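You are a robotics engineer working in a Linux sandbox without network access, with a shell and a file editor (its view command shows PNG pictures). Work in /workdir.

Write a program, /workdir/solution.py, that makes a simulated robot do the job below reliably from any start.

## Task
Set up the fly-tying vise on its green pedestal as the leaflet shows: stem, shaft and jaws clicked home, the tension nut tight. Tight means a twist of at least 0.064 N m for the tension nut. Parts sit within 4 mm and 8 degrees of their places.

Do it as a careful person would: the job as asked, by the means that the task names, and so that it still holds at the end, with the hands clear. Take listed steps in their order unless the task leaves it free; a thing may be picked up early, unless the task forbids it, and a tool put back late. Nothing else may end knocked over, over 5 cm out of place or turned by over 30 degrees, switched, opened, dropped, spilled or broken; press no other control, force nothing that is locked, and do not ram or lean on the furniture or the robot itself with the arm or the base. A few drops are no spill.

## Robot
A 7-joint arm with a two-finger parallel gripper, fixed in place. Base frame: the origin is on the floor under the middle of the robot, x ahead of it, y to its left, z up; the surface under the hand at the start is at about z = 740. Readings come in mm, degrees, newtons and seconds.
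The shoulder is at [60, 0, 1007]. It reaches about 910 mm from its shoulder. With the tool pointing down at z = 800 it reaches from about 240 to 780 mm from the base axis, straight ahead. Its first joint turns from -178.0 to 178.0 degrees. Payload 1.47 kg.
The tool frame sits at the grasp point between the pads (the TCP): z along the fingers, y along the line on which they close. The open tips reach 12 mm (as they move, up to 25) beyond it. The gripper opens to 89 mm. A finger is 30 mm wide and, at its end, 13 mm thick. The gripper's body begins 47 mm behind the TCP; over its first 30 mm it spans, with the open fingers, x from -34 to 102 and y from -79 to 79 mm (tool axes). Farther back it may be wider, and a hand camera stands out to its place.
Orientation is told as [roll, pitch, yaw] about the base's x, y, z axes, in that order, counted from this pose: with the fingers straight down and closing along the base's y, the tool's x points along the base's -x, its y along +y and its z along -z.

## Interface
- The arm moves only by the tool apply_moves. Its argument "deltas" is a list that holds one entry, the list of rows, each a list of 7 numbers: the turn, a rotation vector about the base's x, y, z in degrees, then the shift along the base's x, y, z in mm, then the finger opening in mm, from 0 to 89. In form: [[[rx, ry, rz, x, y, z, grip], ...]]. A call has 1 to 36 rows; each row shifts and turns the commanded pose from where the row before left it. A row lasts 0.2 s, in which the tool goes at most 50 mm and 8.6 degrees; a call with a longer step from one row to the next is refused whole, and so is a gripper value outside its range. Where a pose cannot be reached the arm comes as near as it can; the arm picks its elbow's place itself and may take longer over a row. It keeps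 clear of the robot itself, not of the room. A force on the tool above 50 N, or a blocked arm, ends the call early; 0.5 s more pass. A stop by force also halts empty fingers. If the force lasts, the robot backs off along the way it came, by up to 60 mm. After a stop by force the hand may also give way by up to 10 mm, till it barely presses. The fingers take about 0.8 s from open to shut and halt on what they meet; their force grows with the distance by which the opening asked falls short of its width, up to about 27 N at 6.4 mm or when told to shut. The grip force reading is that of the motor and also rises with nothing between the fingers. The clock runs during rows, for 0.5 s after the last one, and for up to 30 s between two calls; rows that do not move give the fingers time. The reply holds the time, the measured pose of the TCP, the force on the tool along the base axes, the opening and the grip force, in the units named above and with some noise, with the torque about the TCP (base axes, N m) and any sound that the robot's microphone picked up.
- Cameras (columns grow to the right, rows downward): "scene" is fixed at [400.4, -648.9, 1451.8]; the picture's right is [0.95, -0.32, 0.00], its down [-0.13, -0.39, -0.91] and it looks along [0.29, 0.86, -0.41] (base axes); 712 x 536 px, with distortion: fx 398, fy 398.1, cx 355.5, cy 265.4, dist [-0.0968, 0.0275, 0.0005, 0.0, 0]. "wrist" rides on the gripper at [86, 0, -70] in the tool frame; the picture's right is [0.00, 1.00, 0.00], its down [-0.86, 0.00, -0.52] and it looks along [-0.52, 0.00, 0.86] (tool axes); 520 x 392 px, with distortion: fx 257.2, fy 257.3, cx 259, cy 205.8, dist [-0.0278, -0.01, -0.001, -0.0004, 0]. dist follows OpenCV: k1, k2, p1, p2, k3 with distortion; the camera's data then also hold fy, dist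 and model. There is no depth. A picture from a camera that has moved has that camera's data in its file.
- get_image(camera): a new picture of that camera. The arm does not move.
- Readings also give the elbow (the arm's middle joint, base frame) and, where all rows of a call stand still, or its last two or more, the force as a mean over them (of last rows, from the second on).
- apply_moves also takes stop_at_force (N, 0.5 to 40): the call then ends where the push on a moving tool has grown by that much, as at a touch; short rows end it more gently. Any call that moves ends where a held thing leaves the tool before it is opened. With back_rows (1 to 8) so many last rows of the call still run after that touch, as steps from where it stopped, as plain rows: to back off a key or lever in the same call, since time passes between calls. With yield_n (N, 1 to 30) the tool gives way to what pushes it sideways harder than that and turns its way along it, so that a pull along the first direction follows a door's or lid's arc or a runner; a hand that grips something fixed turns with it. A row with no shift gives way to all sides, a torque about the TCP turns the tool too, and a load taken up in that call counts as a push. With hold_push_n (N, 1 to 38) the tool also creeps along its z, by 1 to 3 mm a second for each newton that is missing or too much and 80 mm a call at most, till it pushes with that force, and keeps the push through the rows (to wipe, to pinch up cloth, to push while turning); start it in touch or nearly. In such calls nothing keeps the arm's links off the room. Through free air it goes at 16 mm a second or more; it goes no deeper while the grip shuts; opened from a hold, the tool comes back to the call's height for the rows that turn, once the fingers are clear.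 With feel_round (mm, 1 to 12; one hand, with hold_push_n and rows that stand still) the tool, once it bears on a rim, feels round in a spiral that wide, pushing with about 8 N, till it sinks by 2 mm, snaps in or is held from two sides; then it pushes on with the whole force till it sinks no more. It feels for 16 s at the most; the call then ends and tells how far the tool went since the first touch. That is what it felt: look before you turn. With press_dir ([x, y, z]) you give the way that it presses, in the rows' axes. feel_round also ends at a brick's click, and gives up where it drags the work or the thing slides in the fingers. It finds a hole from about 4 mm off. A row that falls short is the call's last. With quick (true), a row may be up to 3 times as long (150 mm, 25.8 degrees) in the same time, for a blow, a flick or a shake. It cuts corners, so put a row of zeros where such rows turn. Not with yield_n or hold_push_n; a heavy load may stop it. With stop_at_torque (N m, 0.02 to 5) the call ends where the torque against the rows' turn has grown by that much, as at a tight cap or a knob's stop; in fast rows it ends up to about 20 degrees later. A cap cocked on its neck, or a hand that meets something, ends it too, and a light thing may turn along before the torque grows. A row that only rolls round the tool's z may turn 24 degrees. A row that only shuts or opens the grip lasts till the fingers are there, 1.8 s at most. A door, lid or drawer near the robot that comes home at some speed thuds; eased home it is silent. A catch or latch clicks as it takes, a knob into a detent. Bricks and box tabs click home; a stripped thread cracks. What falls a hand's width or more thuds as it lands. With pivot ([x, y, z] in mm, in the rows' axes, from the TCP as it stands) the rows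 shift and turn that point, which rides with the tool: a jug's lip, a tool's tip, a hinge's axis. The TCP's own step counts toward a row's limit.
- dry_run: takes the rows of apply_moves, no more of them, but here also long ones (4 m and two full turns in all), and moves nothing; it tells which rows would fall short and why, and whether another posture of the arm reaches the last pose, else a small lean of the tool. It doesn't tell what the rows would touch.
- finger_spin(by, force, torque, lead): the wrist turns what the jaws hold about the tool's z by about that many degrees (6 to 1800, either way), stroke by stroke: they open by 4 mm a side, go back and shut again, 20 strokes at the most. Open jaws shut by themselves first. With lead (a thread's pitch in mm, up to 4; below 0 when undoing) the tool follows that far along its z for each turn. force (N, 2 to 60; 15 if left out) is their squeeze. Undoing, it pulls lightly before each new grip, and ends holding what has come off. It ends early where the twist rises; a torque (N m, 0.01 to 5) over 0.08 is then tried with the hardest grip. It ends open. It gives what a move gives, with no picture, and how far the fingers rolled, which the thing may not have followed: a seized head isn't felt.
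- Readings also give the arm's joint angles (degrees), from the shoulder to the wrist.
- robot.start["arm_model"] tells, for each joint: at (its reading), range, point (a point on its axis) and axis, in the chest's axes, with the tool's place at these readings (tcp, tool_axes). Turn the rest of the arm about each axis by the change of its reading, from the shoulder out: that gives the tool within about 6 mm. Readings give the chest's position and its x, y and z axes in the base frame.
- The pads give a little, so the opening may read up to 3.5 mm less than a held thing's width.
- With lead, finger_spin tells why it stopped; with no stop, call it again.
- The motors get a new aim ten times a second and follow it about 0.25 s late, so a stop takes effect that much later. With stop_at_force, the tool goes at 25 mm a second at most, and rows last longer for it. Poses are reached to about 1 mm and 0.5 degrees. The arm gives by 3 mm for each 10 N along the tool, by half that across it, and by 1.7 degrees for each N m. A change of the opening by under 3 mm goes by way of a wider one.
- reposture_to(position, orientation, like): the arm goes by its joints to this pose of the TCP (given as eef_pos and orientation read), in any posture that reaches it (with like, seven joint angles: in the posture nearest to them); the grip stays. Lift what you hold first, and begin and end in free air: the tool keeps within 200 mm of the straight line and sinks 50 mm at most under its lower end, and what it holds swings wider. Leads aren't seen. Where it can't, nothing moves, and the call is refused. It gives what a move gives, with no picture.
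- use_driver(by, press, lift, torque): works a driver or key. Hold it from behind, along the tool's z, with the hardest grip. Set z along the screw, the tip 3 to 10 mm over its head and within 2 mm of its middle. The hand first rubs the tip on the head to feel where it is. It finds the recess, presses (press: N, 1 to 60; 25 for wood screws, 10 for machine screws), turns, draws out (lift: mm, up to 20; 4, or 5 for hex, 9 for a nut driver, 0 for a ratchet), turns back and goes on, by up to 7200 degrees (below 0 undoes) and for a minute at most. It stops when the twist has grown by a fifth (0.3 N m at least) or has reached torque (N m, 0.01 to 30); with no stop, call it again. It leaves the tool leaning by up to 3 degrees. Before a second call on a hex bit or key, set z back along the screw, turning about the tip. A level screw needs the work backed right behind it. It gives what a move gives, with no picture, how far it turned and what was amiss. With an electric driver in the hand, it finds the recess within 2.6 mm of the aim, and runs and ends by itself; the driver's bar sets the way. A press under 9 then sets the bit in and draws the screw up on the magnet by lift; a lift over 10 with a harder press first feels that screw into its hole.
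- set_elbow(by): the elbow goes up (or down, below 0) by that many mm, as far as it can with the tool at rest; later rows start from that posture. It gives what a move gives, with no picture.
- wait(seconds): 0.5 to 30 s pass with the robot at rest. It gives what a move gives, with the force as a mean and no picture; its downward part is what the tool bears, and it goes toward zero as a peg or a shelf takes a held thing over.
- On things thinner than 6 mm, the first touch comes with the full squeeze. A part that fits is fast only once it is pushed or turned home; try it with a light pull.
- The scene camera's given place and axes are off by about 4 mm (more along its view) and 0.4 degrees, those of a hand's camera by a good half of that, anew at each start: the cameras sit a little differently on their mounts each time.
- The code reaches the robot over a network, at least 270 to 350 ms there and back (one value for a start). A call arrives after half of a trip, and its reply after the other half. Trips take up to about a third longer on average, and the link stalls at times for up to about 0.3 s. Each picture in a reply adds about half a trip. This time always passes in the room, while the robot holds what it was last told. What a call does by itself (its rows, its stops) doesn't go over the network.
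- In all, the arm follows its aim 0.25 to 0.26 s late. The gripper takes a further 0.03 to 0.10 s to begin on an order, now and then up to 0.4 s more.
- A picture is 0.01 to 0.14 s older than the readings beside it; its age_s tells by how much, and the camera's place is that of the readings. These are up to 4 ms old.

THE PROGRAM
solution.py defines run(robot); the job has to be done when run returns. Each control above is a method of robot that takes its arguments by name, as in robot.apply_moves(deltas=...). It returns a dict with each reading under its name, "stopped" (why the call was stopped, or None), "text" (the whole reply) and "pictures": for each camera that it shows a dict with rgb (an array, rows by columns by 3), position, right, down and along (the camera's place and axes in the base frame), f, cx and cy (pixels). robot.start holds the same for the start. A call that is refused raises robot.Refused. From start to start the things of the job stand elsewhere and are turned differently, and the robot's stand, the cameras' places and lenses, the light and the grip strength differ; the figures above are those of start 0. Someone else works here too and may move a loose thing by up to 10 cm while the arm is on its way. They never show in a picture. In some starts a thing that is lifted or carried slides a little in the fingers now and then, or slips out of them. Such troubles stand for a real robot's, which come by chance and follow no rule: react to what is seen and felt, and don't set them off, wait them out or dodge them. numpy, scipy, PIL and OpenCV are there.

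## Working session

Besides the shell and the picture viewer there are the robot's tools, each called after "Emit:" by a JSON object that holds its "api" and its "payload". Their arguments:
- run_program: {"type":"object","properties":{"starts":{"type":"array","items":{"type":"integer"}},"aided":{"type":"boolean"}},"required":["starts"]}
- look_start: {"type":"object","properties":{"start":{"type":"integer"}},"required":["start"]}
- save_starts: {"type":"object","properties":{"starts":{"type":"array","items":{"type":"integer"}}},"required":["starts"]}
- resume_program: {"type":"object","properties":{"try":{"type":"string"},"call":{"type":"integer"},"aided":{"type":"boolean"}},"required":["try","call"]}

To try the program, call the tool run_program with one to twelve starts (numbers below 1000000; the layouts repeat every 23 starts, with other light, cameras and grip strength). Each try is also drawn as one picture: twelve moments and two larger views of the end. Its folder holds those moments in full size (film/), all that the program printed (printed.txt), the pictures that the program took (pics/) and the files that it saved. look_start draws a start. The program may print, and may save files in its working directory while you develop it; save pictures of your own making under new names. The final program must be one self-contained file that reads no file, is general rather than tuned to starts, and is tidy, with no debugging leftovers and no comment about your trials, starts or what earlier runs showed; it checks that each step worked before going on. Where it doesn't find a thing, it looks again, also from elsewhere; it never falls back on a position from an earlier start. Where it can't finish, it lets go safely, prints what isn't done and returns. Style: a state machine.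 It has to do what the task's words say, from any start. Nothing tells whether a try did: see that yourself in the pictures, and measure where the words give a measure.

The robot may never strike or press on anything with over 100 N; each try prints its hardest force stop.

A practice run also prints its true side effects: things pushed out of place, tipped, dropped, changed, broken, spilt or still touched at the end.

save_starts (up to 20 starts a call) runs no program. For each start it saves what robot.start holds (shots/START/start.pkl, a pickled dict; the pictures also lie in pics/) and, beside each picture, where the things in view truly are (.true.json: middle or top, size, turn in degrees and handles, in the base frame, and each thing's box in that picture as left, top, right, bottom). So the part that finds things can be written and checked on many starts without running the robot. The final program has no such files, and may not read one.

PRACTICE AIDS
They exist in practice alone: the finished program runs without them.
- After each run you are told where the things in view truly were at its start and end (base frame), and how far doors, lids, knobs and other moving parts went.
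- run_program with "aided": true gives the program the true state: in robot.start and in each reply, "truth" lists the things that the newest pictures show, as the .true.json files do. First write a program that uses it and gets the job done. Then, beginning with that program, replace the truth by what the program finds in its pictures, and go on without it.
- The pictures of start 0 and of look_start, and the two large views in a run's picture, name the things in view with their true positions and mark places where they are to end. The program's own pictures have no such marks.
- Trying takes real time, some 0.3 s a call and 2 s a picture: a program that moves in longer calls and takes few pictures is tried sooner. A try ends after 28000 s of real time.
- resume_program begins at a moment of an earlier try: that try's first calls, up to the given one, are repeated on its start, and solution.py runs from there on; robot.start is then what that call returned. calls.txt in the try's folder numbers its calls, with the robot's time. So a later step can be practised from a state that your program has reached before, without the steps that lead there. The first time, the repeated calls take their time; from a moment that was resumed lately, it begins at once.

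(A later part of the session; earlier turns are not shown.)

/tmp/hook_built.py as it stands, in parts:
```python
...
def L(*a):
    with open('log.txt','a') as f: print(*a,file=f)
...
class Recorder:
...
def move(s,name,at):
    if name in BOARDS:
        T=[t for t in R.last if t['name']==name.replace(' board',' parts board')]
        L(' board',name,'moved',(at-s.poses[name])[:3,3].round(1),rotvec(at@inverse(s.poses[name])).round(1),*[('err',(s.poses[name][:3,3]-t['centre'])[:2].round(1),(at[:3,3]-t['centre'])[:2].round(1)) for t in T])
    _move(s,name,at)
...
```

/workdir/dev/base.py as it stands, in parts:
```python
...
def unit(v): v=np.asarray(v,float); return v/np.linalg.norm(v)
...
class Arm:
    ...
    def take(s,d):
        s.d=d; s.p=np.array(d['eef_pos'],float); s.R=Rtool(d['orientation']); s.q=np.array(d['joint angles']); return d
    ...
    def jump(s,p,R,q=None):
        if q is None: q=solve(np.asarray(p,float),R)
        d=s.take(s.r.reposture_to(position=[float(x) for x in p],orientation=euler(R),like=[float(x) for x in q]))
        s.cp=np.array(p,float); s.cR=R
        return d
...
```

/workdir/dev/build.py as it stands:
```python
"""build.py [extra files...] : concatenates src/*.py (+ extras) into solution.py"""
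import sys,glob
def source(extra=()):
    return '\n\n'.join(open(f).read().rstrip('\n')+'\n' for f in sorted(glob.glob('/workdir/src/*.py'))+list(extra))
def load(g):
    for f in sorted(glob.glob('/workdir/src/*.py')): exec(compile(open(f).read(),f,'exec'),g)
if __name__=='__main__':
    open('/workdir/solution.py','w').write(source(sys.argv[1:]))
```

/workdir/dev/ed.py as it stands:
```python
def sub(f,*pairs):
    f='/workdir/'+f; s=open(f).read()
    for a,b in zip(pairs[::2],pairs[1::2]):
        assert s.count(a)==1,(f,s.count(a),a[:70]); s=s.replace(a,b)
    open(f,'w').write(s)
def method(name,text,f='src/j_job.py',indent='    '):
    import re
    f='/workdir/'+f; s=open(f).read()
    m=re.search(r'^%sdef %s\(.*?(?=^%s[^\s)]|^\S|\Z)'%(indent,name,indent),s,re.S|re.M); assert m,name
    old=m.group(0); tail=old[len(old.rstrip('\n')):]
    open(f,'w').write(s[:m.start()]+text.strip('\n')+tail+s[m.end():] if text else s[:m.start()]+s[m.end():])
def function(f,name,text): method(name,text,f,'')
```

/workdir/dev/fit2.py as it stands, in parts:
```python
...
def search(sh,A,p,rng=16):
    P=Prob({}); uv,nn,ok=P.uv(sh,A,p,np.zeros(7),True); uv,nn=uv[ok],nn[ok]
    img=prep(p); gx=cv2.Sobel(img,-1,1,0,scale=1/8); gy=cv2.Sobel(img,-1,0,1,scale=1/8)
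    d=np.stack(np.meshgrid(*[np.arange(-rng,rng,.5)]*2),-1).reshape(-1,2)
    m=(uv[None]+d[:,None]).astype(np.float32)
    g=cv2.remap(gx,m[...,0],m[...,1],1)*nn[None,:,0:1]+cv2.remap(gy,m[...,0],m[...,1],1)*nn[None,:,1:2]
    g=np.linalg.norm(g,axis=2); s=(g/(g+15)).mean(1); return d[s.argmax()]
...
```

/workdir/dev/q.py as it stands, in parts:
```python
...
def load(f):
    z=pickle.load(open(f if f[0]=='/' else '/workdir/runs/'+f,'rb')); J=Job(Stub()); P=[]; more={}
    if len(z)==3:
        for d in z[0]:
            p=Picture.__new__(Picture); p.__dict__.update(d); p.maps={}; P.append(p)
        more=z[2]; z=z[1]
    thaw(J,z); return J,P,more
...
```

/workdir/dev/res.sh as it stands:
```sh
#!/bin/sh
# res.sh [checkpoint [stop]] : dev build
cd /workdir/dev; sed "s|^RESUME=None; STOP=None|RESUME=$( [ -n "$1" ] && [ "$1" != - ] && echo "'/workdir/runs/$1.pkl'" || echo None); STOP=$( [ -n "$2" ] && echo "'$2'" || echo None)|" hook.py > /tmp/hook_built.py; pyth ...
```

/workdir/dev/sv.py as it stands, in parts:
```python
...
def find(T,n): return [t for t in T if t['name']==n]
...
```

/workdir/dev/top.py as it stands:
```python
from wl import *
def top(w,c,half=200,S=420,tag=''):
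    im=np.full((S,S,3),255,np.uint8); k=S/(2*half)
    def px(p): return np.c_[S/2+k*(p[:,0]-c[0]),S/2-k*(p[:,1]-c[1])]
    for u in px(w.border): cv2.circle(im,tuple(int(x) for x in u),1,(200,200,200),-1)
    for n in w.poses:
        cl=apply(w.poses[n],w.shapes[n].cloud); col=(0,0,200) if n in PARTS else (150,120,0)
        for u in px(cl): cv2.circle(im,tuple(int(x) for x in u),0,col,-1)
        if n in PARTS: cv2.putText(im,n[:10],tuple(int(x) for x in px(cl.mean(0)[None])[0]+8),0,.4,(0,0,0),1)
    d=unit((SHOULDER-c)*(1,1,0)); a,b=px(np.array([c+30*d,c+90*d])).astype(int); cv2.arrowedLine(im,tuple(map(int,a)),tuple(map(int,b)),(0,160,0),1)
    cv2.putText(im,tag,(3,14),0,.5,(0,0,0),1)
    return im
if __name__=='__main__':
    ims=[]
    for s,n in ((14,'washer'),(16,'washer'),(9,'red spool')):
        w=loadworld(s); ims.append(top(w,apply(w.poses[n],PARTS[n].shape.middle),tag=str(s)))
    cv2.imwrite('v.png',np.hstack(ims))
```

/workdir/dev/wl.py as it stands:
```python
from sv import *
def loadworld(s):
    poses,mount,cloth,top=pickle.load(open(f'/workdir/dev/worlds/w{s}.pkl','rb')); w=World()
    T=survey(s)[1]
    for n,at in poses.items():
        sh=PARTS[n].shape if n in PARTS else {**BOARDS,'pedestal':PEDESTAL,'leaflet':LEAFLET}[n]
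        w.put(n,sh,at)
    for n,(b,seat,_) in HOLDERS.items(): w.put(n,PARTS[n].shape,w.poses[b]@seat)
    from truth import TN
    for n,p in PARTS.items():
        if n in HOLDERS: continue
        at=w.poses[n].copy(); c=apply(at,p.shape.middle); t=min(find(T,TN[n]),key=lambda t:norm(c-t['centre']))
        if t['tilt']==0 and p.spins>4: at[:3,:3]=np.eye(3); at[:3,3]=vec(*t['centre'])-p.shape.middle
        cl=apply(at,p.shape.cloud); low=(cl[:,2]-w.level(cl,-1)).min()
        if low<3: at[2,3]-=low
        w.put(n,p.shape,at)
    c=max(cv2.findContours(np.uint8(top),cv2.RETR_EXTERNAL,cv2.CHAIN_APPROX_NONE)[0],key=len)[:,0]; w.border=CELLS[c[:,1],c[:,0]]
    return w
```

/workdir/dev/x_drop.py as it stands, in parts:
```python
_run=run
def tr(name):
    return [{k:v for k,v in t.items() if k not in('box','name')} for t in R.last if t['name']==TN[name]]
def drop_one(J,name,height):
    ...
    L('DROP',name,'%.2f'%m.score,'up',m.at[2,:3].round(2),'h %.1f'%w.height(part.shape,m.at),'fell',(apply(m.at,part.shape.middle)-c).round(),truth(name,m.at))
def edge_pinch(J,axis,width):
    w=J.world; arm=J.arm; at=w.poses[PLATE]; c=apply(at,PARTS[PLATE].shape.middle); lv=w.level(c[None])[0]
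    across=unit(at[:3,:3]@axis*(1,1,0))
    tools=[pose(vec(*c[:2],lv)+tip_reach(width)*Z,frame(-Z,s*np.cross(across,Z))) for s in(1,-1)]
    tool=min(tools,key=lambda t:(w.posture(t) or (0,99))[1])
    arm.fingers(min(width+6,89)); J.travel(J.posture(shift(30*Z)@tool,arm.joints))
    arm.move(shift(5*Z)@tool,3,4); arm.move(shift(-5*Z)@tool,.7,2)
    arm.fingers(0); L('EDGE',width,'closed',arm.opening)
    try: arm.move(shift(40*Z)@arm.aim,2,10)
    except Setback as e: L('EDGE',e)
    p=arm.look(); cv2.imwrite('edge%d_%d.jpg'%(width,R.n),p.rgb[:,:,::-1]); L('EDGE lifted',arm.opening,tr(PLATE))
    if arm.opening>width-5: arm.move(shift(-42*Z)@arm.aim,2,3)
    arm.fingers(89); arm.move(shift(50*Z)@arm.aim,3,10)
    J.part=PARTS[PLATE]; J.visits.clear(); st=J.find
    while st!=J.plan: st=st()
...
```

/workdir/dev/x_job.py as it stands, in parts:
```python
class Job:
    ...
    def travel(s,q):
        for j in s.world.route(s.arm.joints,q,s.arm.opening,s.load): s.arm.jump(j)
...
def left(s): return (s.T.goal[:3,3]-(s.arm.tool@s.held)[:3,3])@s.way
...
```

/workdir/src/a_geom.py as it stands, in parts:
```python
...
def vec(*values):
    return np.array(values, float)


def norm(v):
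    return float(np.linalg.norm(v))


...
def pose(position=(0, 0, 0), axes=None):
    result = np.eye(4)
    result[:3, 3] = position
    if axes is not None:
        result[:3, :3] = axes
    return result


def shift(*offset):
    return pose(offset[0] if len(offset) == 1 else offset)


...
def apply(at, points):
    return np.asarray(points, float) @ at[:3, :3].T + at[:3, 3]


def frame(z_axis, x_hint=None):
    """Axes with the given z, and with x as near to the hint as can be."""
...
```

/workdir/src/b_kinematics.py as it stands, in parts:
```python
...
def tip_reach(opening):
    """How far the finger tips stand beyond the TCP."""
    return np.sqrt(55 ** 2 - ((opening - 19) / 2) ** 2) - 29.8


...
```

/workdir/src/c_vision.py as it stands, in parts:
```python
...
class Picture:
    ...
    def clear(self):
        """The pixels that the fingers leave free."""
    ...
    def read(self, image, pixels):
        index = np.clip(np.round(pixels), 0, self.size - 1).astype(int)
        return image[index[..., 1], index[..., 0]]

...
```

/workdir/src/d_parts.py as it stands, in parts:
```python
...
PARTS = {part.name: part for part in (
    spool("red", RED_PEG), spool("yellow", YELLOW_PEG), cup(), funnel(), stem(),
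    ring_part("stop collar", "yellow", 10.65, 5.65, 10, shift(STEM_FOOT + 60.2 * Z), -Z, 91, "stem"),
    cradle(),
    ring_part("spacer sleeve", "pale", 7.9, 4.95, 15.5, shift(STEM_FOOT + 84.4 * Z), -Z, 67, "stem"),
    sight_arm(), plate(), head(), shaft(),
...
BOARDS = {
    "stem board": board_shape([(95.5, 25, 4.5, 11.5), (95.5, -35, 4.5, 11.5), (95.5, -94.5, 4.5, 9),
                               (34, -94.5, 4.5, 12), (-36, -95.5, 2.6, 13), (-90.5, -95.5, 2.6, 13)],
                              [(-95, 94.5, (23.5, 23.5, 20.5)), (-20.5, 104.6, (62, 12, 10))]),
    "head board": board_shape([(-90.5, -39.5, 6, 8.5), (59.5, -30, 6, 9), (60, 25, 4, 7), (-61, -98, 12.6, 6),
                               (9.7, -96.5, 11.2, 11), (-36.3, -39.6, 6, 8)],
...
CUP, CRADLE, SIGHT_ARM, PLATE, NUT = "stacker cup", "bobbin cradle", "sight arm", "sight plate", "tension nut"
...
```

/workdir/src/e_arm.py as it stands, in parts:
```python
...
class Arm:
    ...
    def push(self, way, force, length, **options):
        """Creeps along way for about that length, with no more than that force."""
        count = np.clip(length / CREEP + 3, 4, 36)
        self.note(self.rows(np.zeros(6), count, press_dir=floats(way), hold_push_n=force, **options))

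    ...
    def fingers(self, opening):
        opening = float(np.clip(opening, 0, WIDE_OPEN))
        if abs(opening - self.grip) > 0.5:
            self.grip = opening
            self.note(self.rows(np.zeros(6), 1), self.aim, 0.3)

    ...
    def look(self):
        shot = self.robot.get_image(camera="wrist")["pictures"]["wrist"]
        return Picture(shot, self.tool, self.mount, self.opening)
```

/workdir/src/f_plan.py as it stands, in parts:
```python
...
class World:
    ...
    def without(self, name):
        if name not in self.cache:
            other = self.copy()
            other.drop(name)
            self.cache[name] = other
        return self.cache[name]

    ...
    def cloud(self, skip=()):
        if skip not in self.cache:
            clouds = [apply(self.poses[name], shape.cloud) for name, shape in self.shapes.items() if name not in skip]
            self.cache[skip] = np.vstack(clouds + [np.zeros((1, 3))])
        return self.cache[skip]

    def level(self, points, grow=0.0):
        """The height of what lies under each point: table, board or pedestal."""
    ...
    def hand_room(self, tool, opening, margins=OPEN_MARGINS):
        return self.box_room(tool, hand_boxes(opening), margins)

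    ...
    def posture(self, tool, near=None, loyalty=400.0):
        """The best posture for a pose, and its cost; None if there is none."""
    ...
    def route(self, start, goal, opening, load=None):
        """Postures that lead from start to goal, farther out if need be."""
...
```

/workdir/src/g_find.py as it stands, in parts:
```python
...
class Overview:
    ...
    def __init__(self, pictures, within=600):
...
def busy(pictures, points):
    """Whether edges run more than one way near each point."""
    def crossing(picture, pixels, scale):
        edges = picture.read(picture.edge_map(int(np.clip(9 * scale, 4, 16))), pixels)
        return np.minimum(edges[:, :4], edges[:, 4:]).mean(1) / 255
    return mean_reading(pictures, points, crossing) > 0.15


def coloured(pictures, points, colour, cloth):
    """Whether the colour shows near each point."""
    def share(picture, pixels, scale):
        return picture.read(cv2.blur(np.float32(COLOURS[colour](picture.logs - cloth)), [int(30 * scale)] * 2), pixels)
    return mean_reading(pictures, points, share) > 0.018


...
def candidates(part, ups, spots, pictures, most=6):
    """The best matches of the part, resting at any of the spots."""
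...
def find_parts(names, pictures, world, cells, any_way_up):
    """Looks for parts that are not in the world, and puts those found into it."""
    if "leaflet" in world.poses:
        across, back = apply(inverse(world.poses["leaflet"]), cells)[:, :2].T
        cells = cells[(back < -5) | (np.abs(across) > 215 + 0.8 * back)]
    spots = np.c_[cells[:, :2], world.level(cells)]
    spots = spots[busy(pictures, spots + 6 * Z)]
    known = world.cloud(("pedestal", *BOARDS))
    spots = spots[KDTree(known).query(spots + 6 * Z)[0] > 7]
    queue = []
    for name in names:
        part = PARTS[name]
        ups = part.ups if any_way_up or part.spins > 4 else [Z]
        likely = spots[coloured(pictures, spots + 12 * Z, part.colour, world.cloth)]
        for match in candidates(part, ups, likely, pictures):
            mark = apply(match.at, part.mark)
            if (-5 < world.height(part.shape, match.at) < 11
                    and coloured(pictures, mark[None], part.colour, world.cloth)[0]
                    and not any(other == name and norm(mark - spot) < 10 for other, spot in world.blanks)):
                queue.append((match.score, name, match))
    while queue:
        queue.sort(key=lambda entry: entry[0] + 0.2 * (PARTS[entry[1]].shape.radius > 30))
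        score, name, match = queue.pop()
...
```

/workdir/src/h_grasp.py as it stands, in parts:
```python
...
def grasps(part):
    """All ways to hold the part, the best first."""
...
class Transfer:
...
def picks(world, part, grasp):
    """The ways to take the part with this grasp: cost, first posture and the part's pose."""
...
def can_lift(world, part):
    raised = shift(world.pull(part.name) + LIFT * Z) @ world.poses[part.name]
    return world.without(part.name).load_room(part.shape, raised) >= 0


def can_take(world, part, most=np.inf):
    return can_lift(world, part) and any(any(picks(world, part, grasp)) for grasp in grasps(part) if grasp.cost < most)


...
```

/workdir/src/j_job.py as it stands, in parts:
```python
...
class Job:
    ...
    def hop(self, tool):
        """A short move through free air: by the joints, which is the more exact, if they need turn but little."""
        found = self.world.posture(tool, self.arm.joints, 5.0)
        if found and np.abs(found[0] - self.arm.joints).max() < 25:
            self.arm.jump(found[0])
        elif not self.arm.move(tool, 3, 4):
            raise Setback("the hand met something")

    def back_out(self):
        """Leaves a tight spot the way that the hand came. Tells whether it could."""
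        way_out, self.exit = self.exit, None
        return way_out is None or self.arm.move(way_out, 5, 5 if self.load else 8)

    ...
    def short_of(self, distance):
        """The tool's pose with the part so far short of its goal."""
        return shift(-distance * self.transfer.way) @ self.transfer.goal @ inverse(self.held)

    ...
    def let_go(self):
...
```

```bash
cd /workdir; for f in $(grep -l REFUSED runs/*/log.txt); do python - $f <<'E'
import sys,re
f=sys.argv[1]; st=''; last=''
for l in open(f):
    if l.startswith('>'): st=' '.join(l.split()[2:-2])
    m=re.search(r'(repos|apply).* t [\d.]+ (\[[^\]]*\])',l)
    if m and 'REFUSED' not in l: last=m.group(2)
    if 'REFUSED' in l:
        a=re.findall(r'array\((\[[^\]]*\])',l)
        print(f[5:-8],l.split()[0],st[:22],'|',l.split('REFUSED')[1].split('{')[0][:20],last,*[re.sub(r'\.\d*| ','',x) for x in a[::2]])
E
done | awk '{k=$1 $2; if(!(k in s)){s[k]=1; print}}' | cut -c1-170
```

```text
035_start1 34 find_pedestal None |  it found no way the [354.2, -149.7, 947.0] [116,-325,947] [-79,-36,-0,155,-0,48,0]
035_start1 67 find_pedestal None |  it found no way the [-218.3, -182.2, 947.3] [78,-330,947] [-85,-36,-1,155,-1,48,0]
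035_start1 69 find_pedestal None |  it found no way the [-218.3, -182.2, 947.3] [64,-331,947] [-86,-36,-2,155,-2,48,1]
035_start1 71 find_pedestal None |  it found no way the [-218.3, -182.2, 947.3] [64,-331,947] [-86,-36,-2,155,-2,48,1]
035_start1 73 find_pedestal None |  it found no way the [-218.3, -182.2, 947.3] [64,-331,947] [-86,-36,-2,155,-2,48,1]
035_start1 75 find_pedestal None |  it found no way the [-218.3, -182.2, 947.3] [64,-331,947] [-86,-36,-2,155,-2,48,1]
035_start1 77 find_pedestal None |  it found no way the [-218.3, -182.2, 947.3] [64,-331,947] [-86,-36,-2,155,-2,48,1]
035_start1 79 find_pedestal None |  it found no way the [-218.3, -182.2, 947.3] [64,-331,947] [-86,-36,-2,155,-2,48,1]
035_start1 81 find_pedestal None |  it found no way the [-218.3, -182.2, 947.3] [64,-331,947] [-86,-36,-2,155,-2,48,1]
035_start1 83 find_pedestal None |  it found no way the [-218.3, -182.2, 947.3] [64,-331,947] [-86,-36,-2,155,-2,48,1]
035_start1 85 find_pedestal None |  it found no way the [-218.3, -182.2, 947.3] [64,-331,947] [-86,-36,-2,155,-2,48,1]
035_start1 87 find_pedestal None |  it found no way the [-218.3, -182.2, 947.3] [64,-331,947] [-86,-36,-2,155,-2,48,1]
035_start3 13 find_pedestal None |  it found no way the [128.7, 324.3, 948.0] [-186,221,946] [134,-36,3,155,2,48,-2]
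035_start3 21 find_pedestal None |  it found no way the [127.5, 323.9, 947.5] [-95,292,946] [115,-36,3,155,2,48,-2]
035_start3 29 find_pedestal None |  it found no way the [127.2, 322.5, 946.4] [-95,292,946] [114,-36,3,155,2,48,-2]
035_start3 37 find_pedestal None |  it found no way the [128.1, 324.3, 947.5] [-95,292,946] [115,-36,3,155,2,48,-2]
036_start10 411 survey bobbin cradle |  it found no way the [314.1, -150.2, 946.5] [205,-257,946] [-57,-45,-2,161,-2,52,2]
036_start10 462 survey bobbin cradle |  it found no way the [343.9, -229.4, 964.0] [175,-255,946] [-63,-50,-2,163,-2,54,2]
036_start10 515 survey bobbin cradle |  it found no way the [297.8, -159.2, 946.9] [186,-256,946] [-61,-48,-2,162,-2,54,2]
036_start10 575 survey bobbin cradle |  it found no way the [295.2, -161.0, 945.7] [183,-256,946] [-61,-48,-2,162,-2,54,2]
036_start10 664 survey bobbin cradle |  it found no way the [280.5, -167.1, 947.3] [168,-254,946] [-64,-51,-2,163,-2,55,2]
036_start10 708 survey bobbin cradle |  it found no way the [289.8, -163.7, 947.3] [178,-255,946] [-62,-49,-2,162,-2,54,2]
036_start10 844 survey bobbin cradle |  it found no way the [295.9, -159.5, 946.2] [185,-256,946] [-61,-48,-2,162,-2,54,2]
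036_start2 835 survey spacer sleeve |  it found no way the [302.8, -132.0, 946.9] [204,-235,946] [-56,-51,-2,163,-2,55,2]
036_start5 174 aim stacker cup |  it found no way the [159.0, 719.7, 994.6] [456,433,1044] [19,17,52,102,110,-42,80]
037_start3 886 carry tension nut |  it found no way the [662.6, 111.2, 829.6] [457,206,969] [-22,34,16,141,-78,-79,-56]
037_start3 902 aim tension nut |  it found no way the [471.7, 377.8, 1106.4] [516,330,1011] [31,43,1,46,5,111,-2]
037_start3 931 aim tension nut |  it found no way the [429.7, 169.8, 962.1] [693,208,1019] [10,15,0,109,-82,-2,-102]
037_start3 938 aim tension nut |  it found no way the [358.6, 132.9, 1011.9] [580,238,1077] [39,-8,-18,127,-81,9,-90]
037_start3 945 aim tension nut |  it found no way the [428.7, 261.8, 1081.5] [584,341,1145] [17,-2,13,115,-73,10,-78]
037_start3 951 aim tension nut |  it found no way the [385.3, 191.1, 961.5] [611,228,1076] [34,-3,-10,121,-64,22,-106]
037_start3 959 aim tension nut |  it found no way the [394.6, 183.4, 964.2] [590,239,1066] [59,-6,-33,125,-74,19,-100]
037_start3 966 aim tension nut |  it found no way the [395.3, 115.5, 1014.4] [606,251,1104] [35,-4,-16,121,-80,4,-103]
037_start3 974 aim tension nut |  it found no way the [402.2, 178.7, 962.0] [620,235,1087] [55,-2,-32,120,-69,18,-109]
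037_start3 984 aim tension nut |  it found no way the [375.2, 123.1, 1013.6] [586,233,1091] [-8,-7,21,128,-70,-8,-106]
037_start3 985 aim tension nut |  it found no way the [590.2, 121.5, 1103.2] [645,116,1076] [1,-2,12,119,-44,25,-77]
037_start3 993 aim tension nut |  it found no way the [402.9, 179.5, 962.4] [616,251,1077] [-3,-1,26,120,-66,13,-111]
037_start3 998 aim tension nut |  it found no way the [401.3, 179.3, 963.0] [589,257,1060] [-2,-4,23,127,-63,4,-110]
037_start3 1004 aim tension nut |  it found no way the [409.4, 174.5, 961.5] [623,246,1074] [16,-0,5,120,-66,12,-113]
041_start1 1936 survey tension nut |  it found no way the [490.0, -11.4, 1007.8] [347,-104,946] [-56,-50,32,157,32,58,-26]
041_start2 3 survey None |  it found no way the [395.3, -266.9, 1199.4] [262,-229,996] [-63,-46,12,152,11,61,-10]
041_start2 599 carry sight arm |  it found no way the [591.5, 21.3, 941.1] [631,62,979] [-38,2,43,126,49,20,-20]
041_start2 600 aim sight arm |  it found no way the [591.5, 21.3, 941.1] [614,83,965] [-36,1,43,128,48,22,-37]
041_start2 601 aim sight arm |  it found no way the [591.5, 21.3, 941.1] [595,158,945] [-38,4,58,133,54,6,-43]
041_start6 785 aim shaft |  it found no way the [587.6, 334.2, 1057.4] [552,301,1037] [20,4,27,118,102,-21,90]
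041_start6 1631 survey crank |  it found no way the [455.3, 3.7, 991.8] [358,-68,1056] [-67,-58,33,140,34,83,-34]
042_start0 974 carry washer |  it found no way the [264.2, 415.7, 1000.2] [124,330,1111] [108,-27,15,151,-75,97,-54]
042_start0 999 carry washer |  it found no way the [149.1, 287.3, 918.6] [77,314,921] [87,13,46,148,-68,106,164]
042_start0 1000 aim washer |  it found no way the [149.1, 287.3, 918.6] [149,286,968] [65,-6,46,141,-47,95,74]
042_start0 1001 aim washer |  it found no way the [149.1, 287.3, 918.6] [149,286,968] [65,-6,46,141,-47,95,74]
042_start0 1002 aim washer |  it found no way the [149.1, 287.3, 918.6] [149,286,968] [65,-6,46,141,-47,95,74]
042_start0 1021 carry washer |  it found no way the [148.8, 312.0, 970.1] [125,330,1031] [70,-26,52,155,-67,81,-44]
042_start0 1194 carry washer |  it found no way the [262.2, 311.2, 1004.6] [125,328,1110] [108,-27,16,151,-75,96,-24]
042_start0 1260 carry washer |  it found no way the [250.7, 298.8, 961.6] [125,329,1031] [100,-17,24,155,-73,94,-40]
042_start0 1285 carry washer |  it found no way the [237.4, 341.8, 1024.7] [125,329,970] [80,-5,45,155,-73,94,2]
042_start0 1310 carry washer |  it found no way the [190.0, 264.6, 958.0] [125,330,970] [85,-4,40,154,-73,95,-28]
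042_start4 1391 survey sight plate |  it found no way the [433.2, 41.5, 1005.9] [392,-39,996] [-58,-51,39,146,37,69,-32]
042_start7 703 survey sight arm |  it found no way the [385.9, 60.4, 1255.7] [387,61,1176] [-60,-51,34,113,35,100,-36]
042_start8 134 find yellow spool |  it found no way the [-13.6, 584.3, 789.1] [-36,539,873] [125,25,-9,109,-54,62,-54]
048_start102 3 survey None |  it found no way the [225.6, -256.7, 946.9] [332,-139,946] [-74,-56,41,156,41,65,-34]
048_start20 447 carry bobbin cradle |  it found no way the [632.1, 34.1, 1002.3] [735,-24,1076] [38,16,-50,105,-90,-1,64]
048_start20 449 aim bobbin cradle |  it found no way the [695.4, 17.4, 1031.1] [691,-65,1025] [30,10,-34,112,-45,25,106]
048_start20 450 aim bobbin cradle |  it found no way the [695.4, 17.4, 1031.1] [671,-61,1010] [30,7,-33,117,-44,24,69]
048_start20 451 aim bobbin cradle |  it found no way the [653.3, 21.3, 1057.2] [781,64,1190] [61,33,-64,89,-79,28,47]
048_start20 452 aim bobbin cradle |  it found no way the [653.3, 21.3, 1057.2] [692,-68,1027] [40,11,-45,113,-52,23,115]
048_start20 453 aim bobbin cradle |  it found no way the [653.3, 21.3, 1057.2] [694,-68,1025] [38,12,-43,113,-53,22,117]
048_start20 454 aim bobbin cradle |  it found no way the [653.3, 21.3, 1057.2] [693,-66,1032] [43,11,-48,113,-53,22,114]
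048_start20 455 aim bobbin cradle |  it found no way the [653.3, 21.3, 1057.2] [678,-192,1008] [38,20,-58,114,-55,13,75]
048_start20 1390 finish None |  it found no way the [443.0, 50.2, 1186.9] [374,-2,994] [-71,-58,49,138,40,88,-40]
048_start21 3 survey None |  it found no way the [265.4, -226.8, 947.6] [351,-93,986] [-67,-58,37,151,38,72,-34]
```

```bash
cd /workdir; python - <<'E'
import glob,re,collections
takes=collections.Counter(); slips=collections.defaultdict(list); slides=collections.defaultdict(list)
for f in sorted(glob.glob('runs/0[34]*/log.txt')):
    st=('',''); plan=''
    for l in open(f):
        if l.startswith('>'):
            w=l.split(); st=(w[2],' '.join(w[3:-2]))
            if st[0]=='carry' and prev=='take': takes[st[1]]+=1
            prev=st[0]
        if 'SETBACK' in l and 'slipped' in l: slips[st[1]].append(f[5:-8].replace('_start','/')+':'+st[0])
        if l.startswith(' slid True'): slides[st[1]].append(f[5:-8].replace('_start','/')+re.sub(' +',' ',l[l.find('true')+4:l.find(']')+1]))
for n in takes: print(n,takes[n],'OUT',*slips[n]); print('      slid',*slides[n])
E
```

```text
red spool 30 OUT
      slid 036/3 [0.9 0.4 1.1]
yellow spool 30 OUT
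      slid
stacker cup 50 OUT 036/6:take 041/10:carry 047/15:take
      slid 035/3id True 0.59 [-2.9 -0.1 4.3] 036/10 [-0.4 0.4 -0.6] 036/5 [-3.7 0. -1. ]
stacker funnel 32 OUT 047/14:carry 047/15:take 048/18:carry 048/18:carry
      slid 036/6 [ 0.4 -0.8 0.6] 036/6 [ 0. -0. -0.3]
stem 27 OUT
      slid
stop collar 26 OUT
      slid 036/10 [-0.8 -0.1 1.4]
bobbin cradle 27 OUT 048/19:take
      slid 047/9 [0.8 1.2 0.5]
spacer sleeve 26 OUT
      slid 042/8 [ 1.3 -0.2 -1.3]
washer 40 OUT
      slid 036/3 [ 1.2 -0.1 -3. ] 036/3 [ 1.4 -0.4 -2.5] 036/3 [-0.5 0.1 0.3] 036/3 [ 1.2 0.6 -2.5] 036/3 [ 0.2 -0.3 -1.4] 041/5 [1.9 0.5 0.5] 042/0 [ 0.7 0.4 -0.4] 042/0 [ 2. -0.1 -0.8] 047/14 [ 0.3 -0.6 -2.9] 047/14 [ 0.1 -0.2 1.1]
sight arm 27 OUT 042/12:carry 047/14:carry 048/20:carry
      slid 041/6 [-0.9 -0.9 0.4] 047/15 [ 0. -1.4 1.1]
sight plate 22 OUT 042/4:put_on
      slid
head 20 OUT 047/15:take 048/19:take
      slid
shaft 31 OUT
      slid 041/10 [-0.7 0.1 -0.7] 041/10 [-1.1 0.1 -0.1] 041/10 [-0.9 0.8 -2. ] 041/10 [ 4.5 -0.2 -5.5] 041/10 [-0.4 -0. -1.2] 041/3 [ 2.9 -0.9 -0.6] 041/6 [ 0.6 -0.5 -0.2] 047/14 [-0.1 0.2 0.9] 048/19 [1.3 0.8 1.3]
crank 26 OUT 048/21:take
      slid 041/6 [ 1.9 -0. -0.1] 048/20 [ 0. -0.4 -1. ] 048/21 [-0.8 -0.1 2.2]
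tension nut 16 OUT
      slid 037/3 [-1.4 -0.4 1.7]
jaws 26 OUT
      slid
```

```bash
cd /workdir/dev; cat > t_c.py <<'E'
exec(open('q.py').read())
exec(open('top.py').read().split('if __name__')[0].split('\n',1)[1])
J,P,m=load('048_start18/ck0591.pkl'); w=J.world; n='stacker funnel'
print(n in w.poses, w.poses[n].round(2), can_take(w,PARTS[n]), can_lift(w,PARTS[n]))
a=top(w,apply(w.poses[n],PARTS[n].shape.middle),80)
b=cv2.imread('/workdir/runs/048_start18/f0590_find_stacker_funnel.jpg'); b=cv2.resize(b,None,fx=420/b.shape[0]*.7,fy=420/b.shape[0]*.7); b=np.vstack([b,np.zeros((420-b.shape[0],b.shape[1],3),np.uint8)])
cv2.imwrite('v.png',np.hstack([a,b]))
E
OMP_NUM_THREADS=1 python t_c.py; ls ../runs/048_start102 ../runs/048_start104 | grep -v "^f0\|^ck"| tr '\n' ' '; grep -h "DROP" ../runs/048_start10[24]/log.txt | cut -c1-250
```

```text
True [[ -0.14   0.54   0.83 461.62]
 [ -0.09  -0.84   0.53 360.07]
 [  0.99   0.     0.17 746.85]
 [  0.     0.     0.     1.  ]] False True
../runs/048_start102: calls.txt film.png log.txt p0093_hunt.pkl p0100_rest_jaws.pkl p0136_hunt.pkl p0142_rest_shaft.pkl p0181_hunt.pkl p0202_rest_head.pkl p0236_hunt.pkl p0273_hunt.pkl p0286_rest_tension_nut.pkl p0296_find_stacker_cup.pkl p0319_hunt.pkl p0330_find_stacker_cup.pkl p0330_rest_stacker_cup.pkl p0368_hunt.pkl p0376_rest_stem.pkl printed.txt solution.py  ../runs/048_start104: calls.txt film.png log.txt p0087_hunt.pkl p0095_rest_jaws.pkl p0134_hunt.pkl p0147_rest_shaft.pkl p0184_hunt.pkl p0192_rest_head.pkl p0228_hunt.pkl p0262_hunt.pkl p0271_rest_tension_nut.pkl p0279_find_stacker_cup.pkl p0303_hunt.pkl p0313_find_stacker_cup.pkl p0313_rest_stacker_cup.pkl p0349_hunt.pkl p0356_rest_stem.pkl printed.txt solution.py DROP jaws []
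DROP jaws 0.50 up [0.6  0.01 0.8 ] h 0.2 fell [-37.  72.  -8.] err [-0.4  1.1 -0.5]
DROP shaft [{'centre': [293.0, -511.0, 750.0], 'size': [15.0, 45.0, 84.0], 'yaw': 159.0, 'tilt': 60, 'foot_top_z': [710.0, 791.0]}]
DROP shaft 0.52 up [-0.51  0.01  0.86] h 0.0 fell [ -7. -19. -12.] err [ 0.  -0.1  0.6]
DROP head [{'centre': [473.0, 281.0, 759.0], 'size': [25.0, 42.0, 30.0], 'yaw': -68.0, 'tilt': 85, 'foot_top_z': [743.0, 775.0]}]
DROP head 0.64 up [-0.09 -0.99  0.09] h 0.0 fell [ 14.  30. -10.] err [0.9 0.4 0.4]
DROP sight plate [{'centre': [299.0, -303.0, 741.0], 'size': [84.0, 2.0, 62.0], 'yaw': -177.0, 'tilt': 90, 'foot_top_z': [740.0, 742.0]}]
DROP not found
DROP ERR sight plate Traceback (most recent call last):
DROP tension nut [{'centre': [436.0, 214.0, 753.0], 'size': [20.0, 20.0, 10.0], 'yaw': 2.0, 'tilt': 180, 'foot_top_z': [748.0, 758.0]}]
DROP tension nut 0.58 up [ 0.  0. -1.] h 0.0 fell [ 0. -0.  0.] err [-0.4 -0.3  0. ]
DROP stacker cup [{'centre': [399.0, 277.0, 764.0], 'size': [18.0, 18.0, 32.0], 'yaw': -131.0, 'tilt': 0, 'foot_top_z': [748.0, 780.0]}]
DROP stacker cup 0.46 up [ 0. -0.  1.] h 0.0 fell [ 1. -1.  0.] err [-0.4 -0.5  0. ]
DROP stem [{'centre': [326.0, -495.0, 746.0], 'size': [13.0, 13.0, 152.0], 'yaw': 179.0, 'tilt': 91, 'foot_top_z': [738.0, 754.0]}]
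DROP stem 0.57 up [ 1.    0.01 -0.02] h 0.0 fell [ -0. -79. -69.] err [0.6 0.9 0.1]
DROP jaws []
DROP jaws 0.56 up [-0.38 -0.02 -0.92] h 0.4 fell [-64.  11. -12.] no truth
DROP shaft [{'centre': [91.0, 586.0, 750.0], 'size': [15.0, 45.0, 84.0], 'yaw': -53.0, 'tilt': 60, 'foot_top_z': [710.0, 791.0]}]
DROP shaft 0.49 up [-0.5   0.    0.86] h 0.0 fell [ 14.  10. -12.] err [-0.1  0.2  0.4]
DROP head [{'centre': [514.0, 24.0, 761.0], 'size': [25.0, 42.0, 30.0], 'yaw': -148.0, 'tilt': 90, 'foot_top_z': [740.0, 782.0]}]
DROP head 0.68 up [-0.  0.  1.] h 0.0 fell [-0.  0.  0.] err [-0.1  0.3 -0.1]
DROP sight plate [{'centre': [584.0, 16.0, 752.0], 'size': [84.0, 2.0, 62.0], 'yaw': -174.0, 'tilt': 91, 'foot_top_z': [740.0, 763.0]}]
DROP not found
DROP ERR sight plate Traceback (most recent call last):
DROP tension nut [{'centre': [648.0, -93.0, 745.0], 'size': [20.0, 20.0, 10.0], 'yaw': -76.0, 'tilt': 180, 'foot_top_z': [740.0, 750.0]}]
DROP tension nut 0.75 up [0. 0. 1.] h 0.0 fell [-0.  0.  0.] err [-0.3 -0.3  0. ]
DROP stacker cup [{'centre': [597.0, 256.0, 756.0], 'size': [18.0, 18.0, 32.0], 'yaw': 129.0, 'tilt': 0, 'foot_top_z': [740.0, 772.0]}]
DROP stacker cup 0.66 up [0.01 0.   1.  ] h -0.0 fell [-1. -1.  0.] err [ 0.2 -0.   0.1]
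DROP stem [{'centre': [393.0, 422.0, 753.0], 'size': [13.0, 13.0, 152.0], 'yaw': -5.0, 'tilt': 97, 'foot_top_z': [736.0, 769.0]}]
DROP stem 0.58 up [ 0.94  0.32 -0.11] h 0.0 fell [ 45. -58. -71.] err [-0.3  0.5 -0.4]
```

View /workdir/dev/v.png

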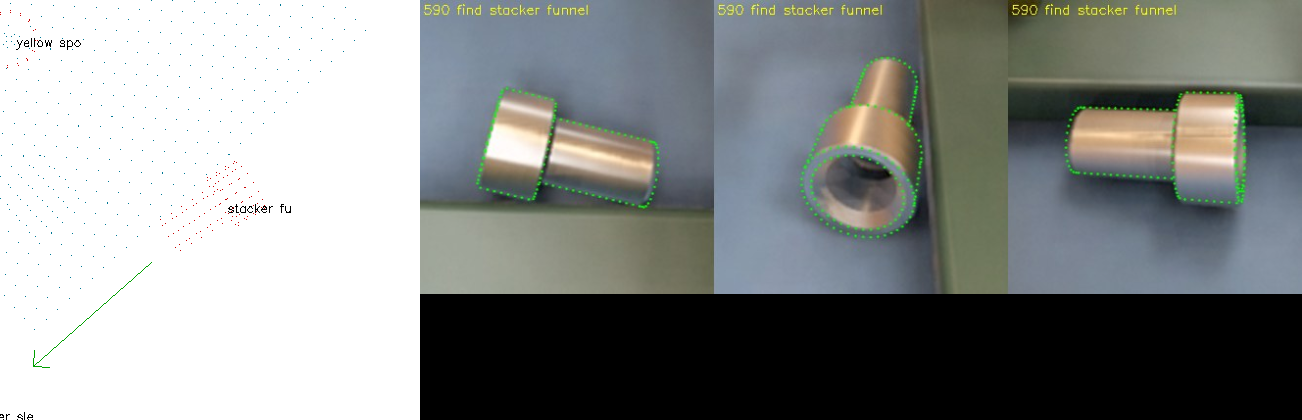

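```bash
cd /workdir/dev; cat > t_c.py <<'E'
exec(open('q.py').read())
rows=[]
for f,c in (('048_start102/p0236_hunt.pkl',(299,-303,741)),('048_start104/p0228_hunt.pkl',(584,16,752))):
    J,P,m=load(f); w=J.world; part=PARTS[PLATE]; c=vec(*c)
    cells=m['cells']; spots=np.c_[cells[:,:2],w.level(cells)]; near=np.linalg.norm(spots[:,:2]-c[:2],axis=1)<8
    print(f,len(P),'near',near.sum(),'busy',busy(P,spots[near]+6*Z).sum(),'col',coloured(P,spots[near]+12*Z,'pale',w.cloth).sum(),[u.round(1) for u in part.ups], part.mark)
    ms=candidates(part,part.ups,spots[np.linalg.norm(spots[:,:2]-c[:2],axis=1)<16],P)
    print([(round(x.score,2),apply(x.at,part.mark).round(),x.at[2,:3].round(2)) for x in ms[:3]])
    rows.append(np.hstack([cv2.resize(p.rgb[:,:,::-1],None,fx=.8,fy=.8) for p in P[:3]]))
cv2.imwrite('v.png',np.vstack(rows))
E
OMP_NUM_THREADS=1 python t_c.py
```

```text
048_start102/p0236_hunt.pkl 5 near 13 busy 0 col 13 [array([0., 0., 1.]), array([-0.,  1., -0.]), array([-1.,  0.,  0.])] [ 0.   0.  31.3]
[(np.float64(0.74), array([ 299., -304.,  741.]), array([-0.  ,  1.  , -0.02])), (np.float64(0.74), array([ 299., -304.,  741.]), array([-0.  ,  1.  , -0.02])), (np.float64(0.74), array([ 299., -304.,  741.]), array([0.  , 1.  , 0.02]))]
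048_start104/p0228_hunt.pkl 5 near 9 busy 0 col 9 [array([0., 0., 1.]), array([-0.,  1., -0.]), array([-1.,  0.,  0.])] [ 0.   0.  31.3]
[(np.float64(0.78), array([584.,  17., 750.]), array([ 0.24,  0.97, -0.01])), (np.float64(0.4), array([594.,  28., 745.]), array([ 0.17,  0.96, -0.24])), (np.float64(0.3), array([572.,  26., 741.]), array([-0.15,  0.98,  0.15]))]
```

View /workdir/dev/v.png

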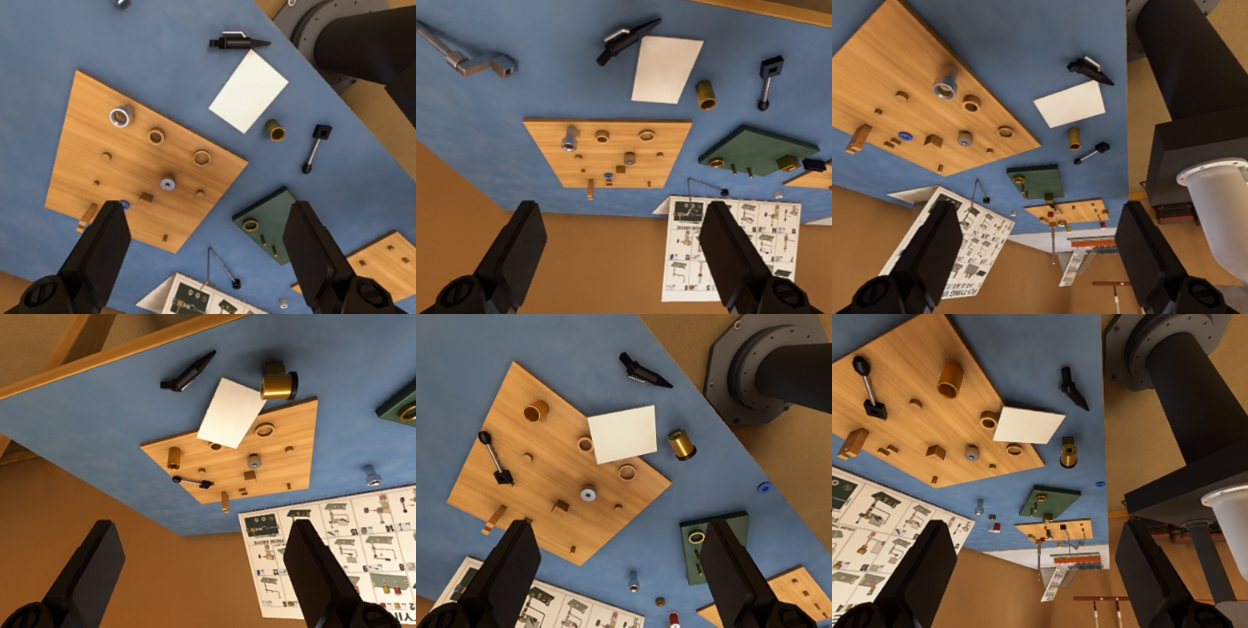

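```bash
cd /workdir/dev; python - <<'E'
from ed import *
sub('src/g_find.py','''    spots = spots[busy(pictures, spots + 6 * Z)]
    known = world.cloud(("pedestal", *BOARDS))
    spots = spots[KDTree(known).query(spots + 6 * Z)[0] > 7]
    queue = []
''','''    spots = spots[KDTree(world.cloud(("pedestal", *BOARDS))).query(spots + 6 * Z)[0] > 7]
    busy_spots, queue = spots[busy(pictures, spots + 6 * Z)], []
''','''        likely = spots[coloured(pictures, spots + 12 * Z, part.colour, world.cloth)]
''','''        likely = spots if name == PLATE else busy_spots     # the plate is blank at its mark
        likely = likely[coloured(pictures, likely + 12 * Z, part.colour, world.cloth)]
''')
s=open('x_drop.py').read()
s=s[:s.index('def edge_pinch')]+'''
def refind(J,name):
    J.part=PARTS[name]; J.visits.clear(); st=J.find
    while st!=J.plan: st=st()
def edge_pinch(J,axis,width,push,off=0):
    w=J.world; arm=J.arm; at=w.poses[PLATE]; c=apply(at,PARTS[PLATE].shape.middle); lv=w.level(c[None])[0]
    across=unit(at[:3,:3]@axis*(1,1,0))
    tools=[pose(vec(*c[:2],lv)+tip_reach(min(width+6,89))*Z+off*np.cross(across,Z),frame(-Z,s*np.cross(across,Z))) for s in(1,-1)]
    tool=min(tools,key=lambda t:(w.posture(t) or (0,99))[1])
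    L('EDGE room',w.without(PLATE).hand_room(shift(Z)@tool,89))
    arm.fingers(min(width+6,89)); J.travel(J.posture(shift(30*Z)@tool,arm.joints))
    arm.move(shift(5*Z)@tool,3,4); arm.move(shift(-5*Z)@tool,.7,2)
    if push: arm.push(-Z,push,0)
    arm.fingers(0); L('EDGE',width,push,'closed',arm.opening)
    try: arm.move(shift(40*Z)@arm.aim,2,15)
    except Setback as e: L('EDGE',e)
    p=arm.look(); cv2.imwrite('edge%d_%d.jpg'%(width,R.n),p.rgb[:,:,::-1]); L('EDGE lifted',arm.opening,tr(PLATE))
    if arm.opening>width-5:
        try:
            arm.move(shift(40*Z)@arm.aim,20,15); arm.move(shift(-40*Z)@arm.aim,20,15); arm.look(); L('EDGE shaken',arm.opening,tr(PLATE))
            arm.move(shift(-42*Z)@arm.aim,2,3)
        except Setback as e: L('EDGE',e)
    try: arm.fingers(89)
    except Setback: pass
    arm.move(shift(50*Z)@arm.aim,3,10)
    refind(J,PLATE)
def holder(J):
    w=J.world; arm=J.arm; part=PARTS['jaws']; refind(J,'jaws'); J.parking=True
    for g in grasps(part):
        pk=sorted(picks(w,part,g),key=lambda p:p[0])
        if pk: break
    cost,above,at=pk[0]; J.grasp=g; J.transfer=Transfer(g,at,at,at[:3,0],19,above,above,0,0)
    J.take(); J.parking=False; b=lambda:[(t['centre'],t['yaw']) for t in R.last if t['name']=='head parts board']
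    for off in ((0,0,0),(0,1,0),(0,0,1),(0,-1,0),(0,0,-1),(0,2,0),(0,0,2),(0,-2,0)):
        o=shift(at[:3,:3]@off)
        J.hop(o@J.short_of(19)); ok=arm.move(o@J.short_of(1),.7,1.5); L('HOLDER',off,ok,'left %.1f'%J.left())
        if not ok: arm.push(J.transfer.way,1.5,12); L('HOLDER push left %.1f'%J.left())
        arm.look(); L('HOLDER board',b())
        arm.move(shift(-(20-J.left())*J.transfer.way)@arm.aim,2,8)
    J.hop(J.short_of(19)); arm.move(J.short_of(0),.7,1.5); J.parking=True; J.let_go()
def refusals(J):
    arm=J.arm; w=J.world
    A=vec(99,25,-121,123,-155,-74,54)
    for B in (vec(38.8,16.8,-50.7,105.2,-90,-1.6,64.3),vec(30.5,10.6,-34.6,112.4,-45.8,25.5,106.7),vec(42.1,21.2,-47.4,103.2,-63.1,22.5,36.8)):
        for goal in (A,B):
            try:
                for st in w.route(arm.joints,goal,arm.opening):
                    try: arm.jump(st)
                    except NoWay:
                        L('REF from',arm.joints,'to',st)
                        for sub in np.linspace(arm.joints,st,5)[1:]: arm.jump(sub); L('REF sub ok',arm.joints)
            except Setback as e: L('REF',e)
def run(robot):
    global R,J
    n=int(os.getcwd().split('start')[-1])
    if n<100: return _run(robot)
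    J=Job.__new__(Job); J.held=None; R=Recorder(robot,0); J.__init__(R)
    st=J.find_pedestal
    while st!=J.choose:
        try: st=st()
        except Setback: st=J.recover
    def plate():
        drop_one(J,PLATE,40)
        for a in ((Z,62.6,0),(X,84.5,0),(Z,62.6,6),(X,84.5,6),(X,84.5,3,15)): edge_pinch(J,*a)
    for f in (plate,)+((lambda:refusals(J),) if n==112 else (lambda:holder(J),)):
        try: f()
        except Exception as e:
            L('DROP ERR',traceback.format_exc()[-400:]); J.held=None
            try: J.arm.fingers(60); J.back_out()
            except Exception: pass
'''
open('x_drop.py','w').write(s)
E
./res.sh; python build.py /tmp/hook_built.py x_drop.py
```

```text
RESUME=None; STOP=None
```

Emit:
{"api": "run_program", "payload": {"starts": [102,112], "aided": true}}

```text
start 102: the program ran to its end; ended at 566 s after 296 calls; force stops 1, the hardest at 50 N; side effects: none; picture: runs/049_start102/film.png
truly, at the start (base frame, mm): vise pedestal middle [430.0, -84.0, 759.0], turned 79.0 degrees; thread spool middle [331.0, 391.0, 754.0], turned -94.0 degrees; thread spool middle [483.0, 422.0, 754.0], turned 91.0 degrees; stacker cup middle [307.0, -249.0, 756.0], turned 133.0 degrees; stacker funnel middle [405.0, -412.0, 766.0], turned -83.0 degrees; stop collar middle [302.0, 199.0, 753.0], turned 22.0 degrees; bobbin cradle middle [588.0, -91.0, 784.0], turned 66.0 degrees; spacer sleeve middle [606.0, 122.0, 748.0], turned 173.0 degrees; sight plate arm middle [463.0, 99.0, 756.0], turned 94.0 degrees; sight plate middle [530.0, 230.0, 779.0], turned -90.0 degrees; vise head middle [580.0, -244.0, 769.0], turned -172.0 degrees; friction washer middle [558.0, -343.0, 750.0], turned -32.0 degrees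; crank handle middle [294.0, -174.0, 746.0], turned -58.0 degrees; vise stem middle [520.0, 305.0, 824.0], turned -90.0 degrees; rotary shaft middle [598.0, -372.0, 770.0], turned -172.0 degrees; tension nut middle [463.0, -312.0, 761.0], turned -82.0 degrees
truly, at the end (base frame, mm): vise pedestal middle [430.0, -84.0, 759.0], turned 79.0 degrees; thread spool middle [331.0, 391.0, 754.0], turned -94.0 degrees; thread spool middle [483.0, 422.0, 754.0], turned 91.0 degrees; stacker cup middle [307.0, -249.0, 756.0], turned 133.0 degrees; stacker funnel middle [405.0, -414.0, 766.0], turned -83.0 degrees; stop collar middle [302.0, 199.0, 753.0], turned 22.0 degrees; bobbin cradle middle [588.0, -91.0, 784.0], turned 66.0 degrees; spacer sleeve middle [606.0, 122.0, 748.0], turned 173.0 degrees; sight plate arm middle [463.0, 99.0, 756.0], turned 94.0 degrees; sight plate middle [325.0, -372.0, 741.0], turned -166.0 degrees; vise head middle [579.0, -246.0, 769.0], turned -171.0 degrees; crank handle middle [294.0, -174.0, 746.0], turned -58.0 degrees; vise stem middle [520.0, 305.0, 824.0], turned -90.0 degrees; rotary shaft middle [598.0, -374.0, 770.0], turned -171.0 degrees; tension nut middle [463.0, -315.0, 761.0], turned -81.0 degrees; vise jaw middle [512.0, -276.0, 758.0], turned -175.0 degrees

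start 112: the program ran to its end; ended at 615 s after 323 calls; force stops 1, the hardest at 50 N; side effects: none; picture: runs/049_start112/film.png
truly, at the start (base frame, mm): vise pedestal middle [520.0, -8.0, 759.0], turned 0.0 degrees; thread spool middle [489.0, 131.0, 750.0], turned 170.0 degrees; thread spool middle [275.0, 94.0, 754.0], turned 90.0 degrees; stacker cup middle [409.0, -118.0, 756.0], turned -135.0 degrees; stacker funnel middle [470.0, -178.0, 758.0], turned -119.0 degrees; stop collar middle [335.0, 97.0, 745.0], turned -68.0 degrees; bobbin cradle middle [339.0, -64.0, 784.0], turned 95.0 degrees; spacer sleeve middle [624.0, 187.0, 748.0], turned 64.0 degrees; sight plate arm middle [413.0, 347.0, 759.0], turned -86.0 degrees; sight plate middle [479.0, 299.0, 779.0], turned -88.0 degrees; vise head middle [534.0, -274.0, 769.0], turned 177.0 degrees; friction washer middle [283.0, -414.0, 742.0], turned 116.0 degrees; crank handle middle [376.0, -180.0, 746.0], turned 86.0 degrees; vise stem middle [466.0, 373.0, 824.0], turned -88.0 degrees; rotary shaft middle [527.0, -403.0, 770.0], turned 177.0 degrees; tension nut middle [406.0, -319.0, 761.0], turned -93.0 degrees
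truly, at the end (base frame, mm): vise pedestal middle [520.0, -8.0, 759.0], turned 0.0 degrees; thread spool middle [489.0, 131.0, 750.0], turned 170.0 degrees; thread spool middle [275.0, 94.0, 754.0], turned 90.0 degrees; stacker cup middle [409.0, -118.0, 756.0], turned -135.0 degrees; stacker funnel middle [470.0, -178.0, 758.0], turned -119.0 degrees; stop collar middle [335.0, 97.0, 745.0], turned -68.0 degrees; bobbin cradle middle [339.0, -64.0, 784.0], turned 95.0 degrees; spacer sleeve middle [624.0, 187.0, 748.0], turned 64.0 degrees; sight plate arm middle [422.0, 376.0, 759.0], turned -90.0 degrees; sight plate middle [412.0, 271.0, 749.0], turned -88.0 degrees; vise head middle [534.0, -274.0, 769.0], turned 177.0 degrees; friction washer middle [283.0, -414.0, 742.0], turned 116.0 degrees; crank handle middle [376.0, -180.0, 746.0], turned 86.0 degrees; vise stem middle [468.0, 417.0, 824.0], turned -87.0 degrees; rotary shaft middle [527.0, -403.0, 770.0], turned 177.0 degrees; tension nut middle [406.0, -319.0, 761.0], turned -93.0 degrees
```

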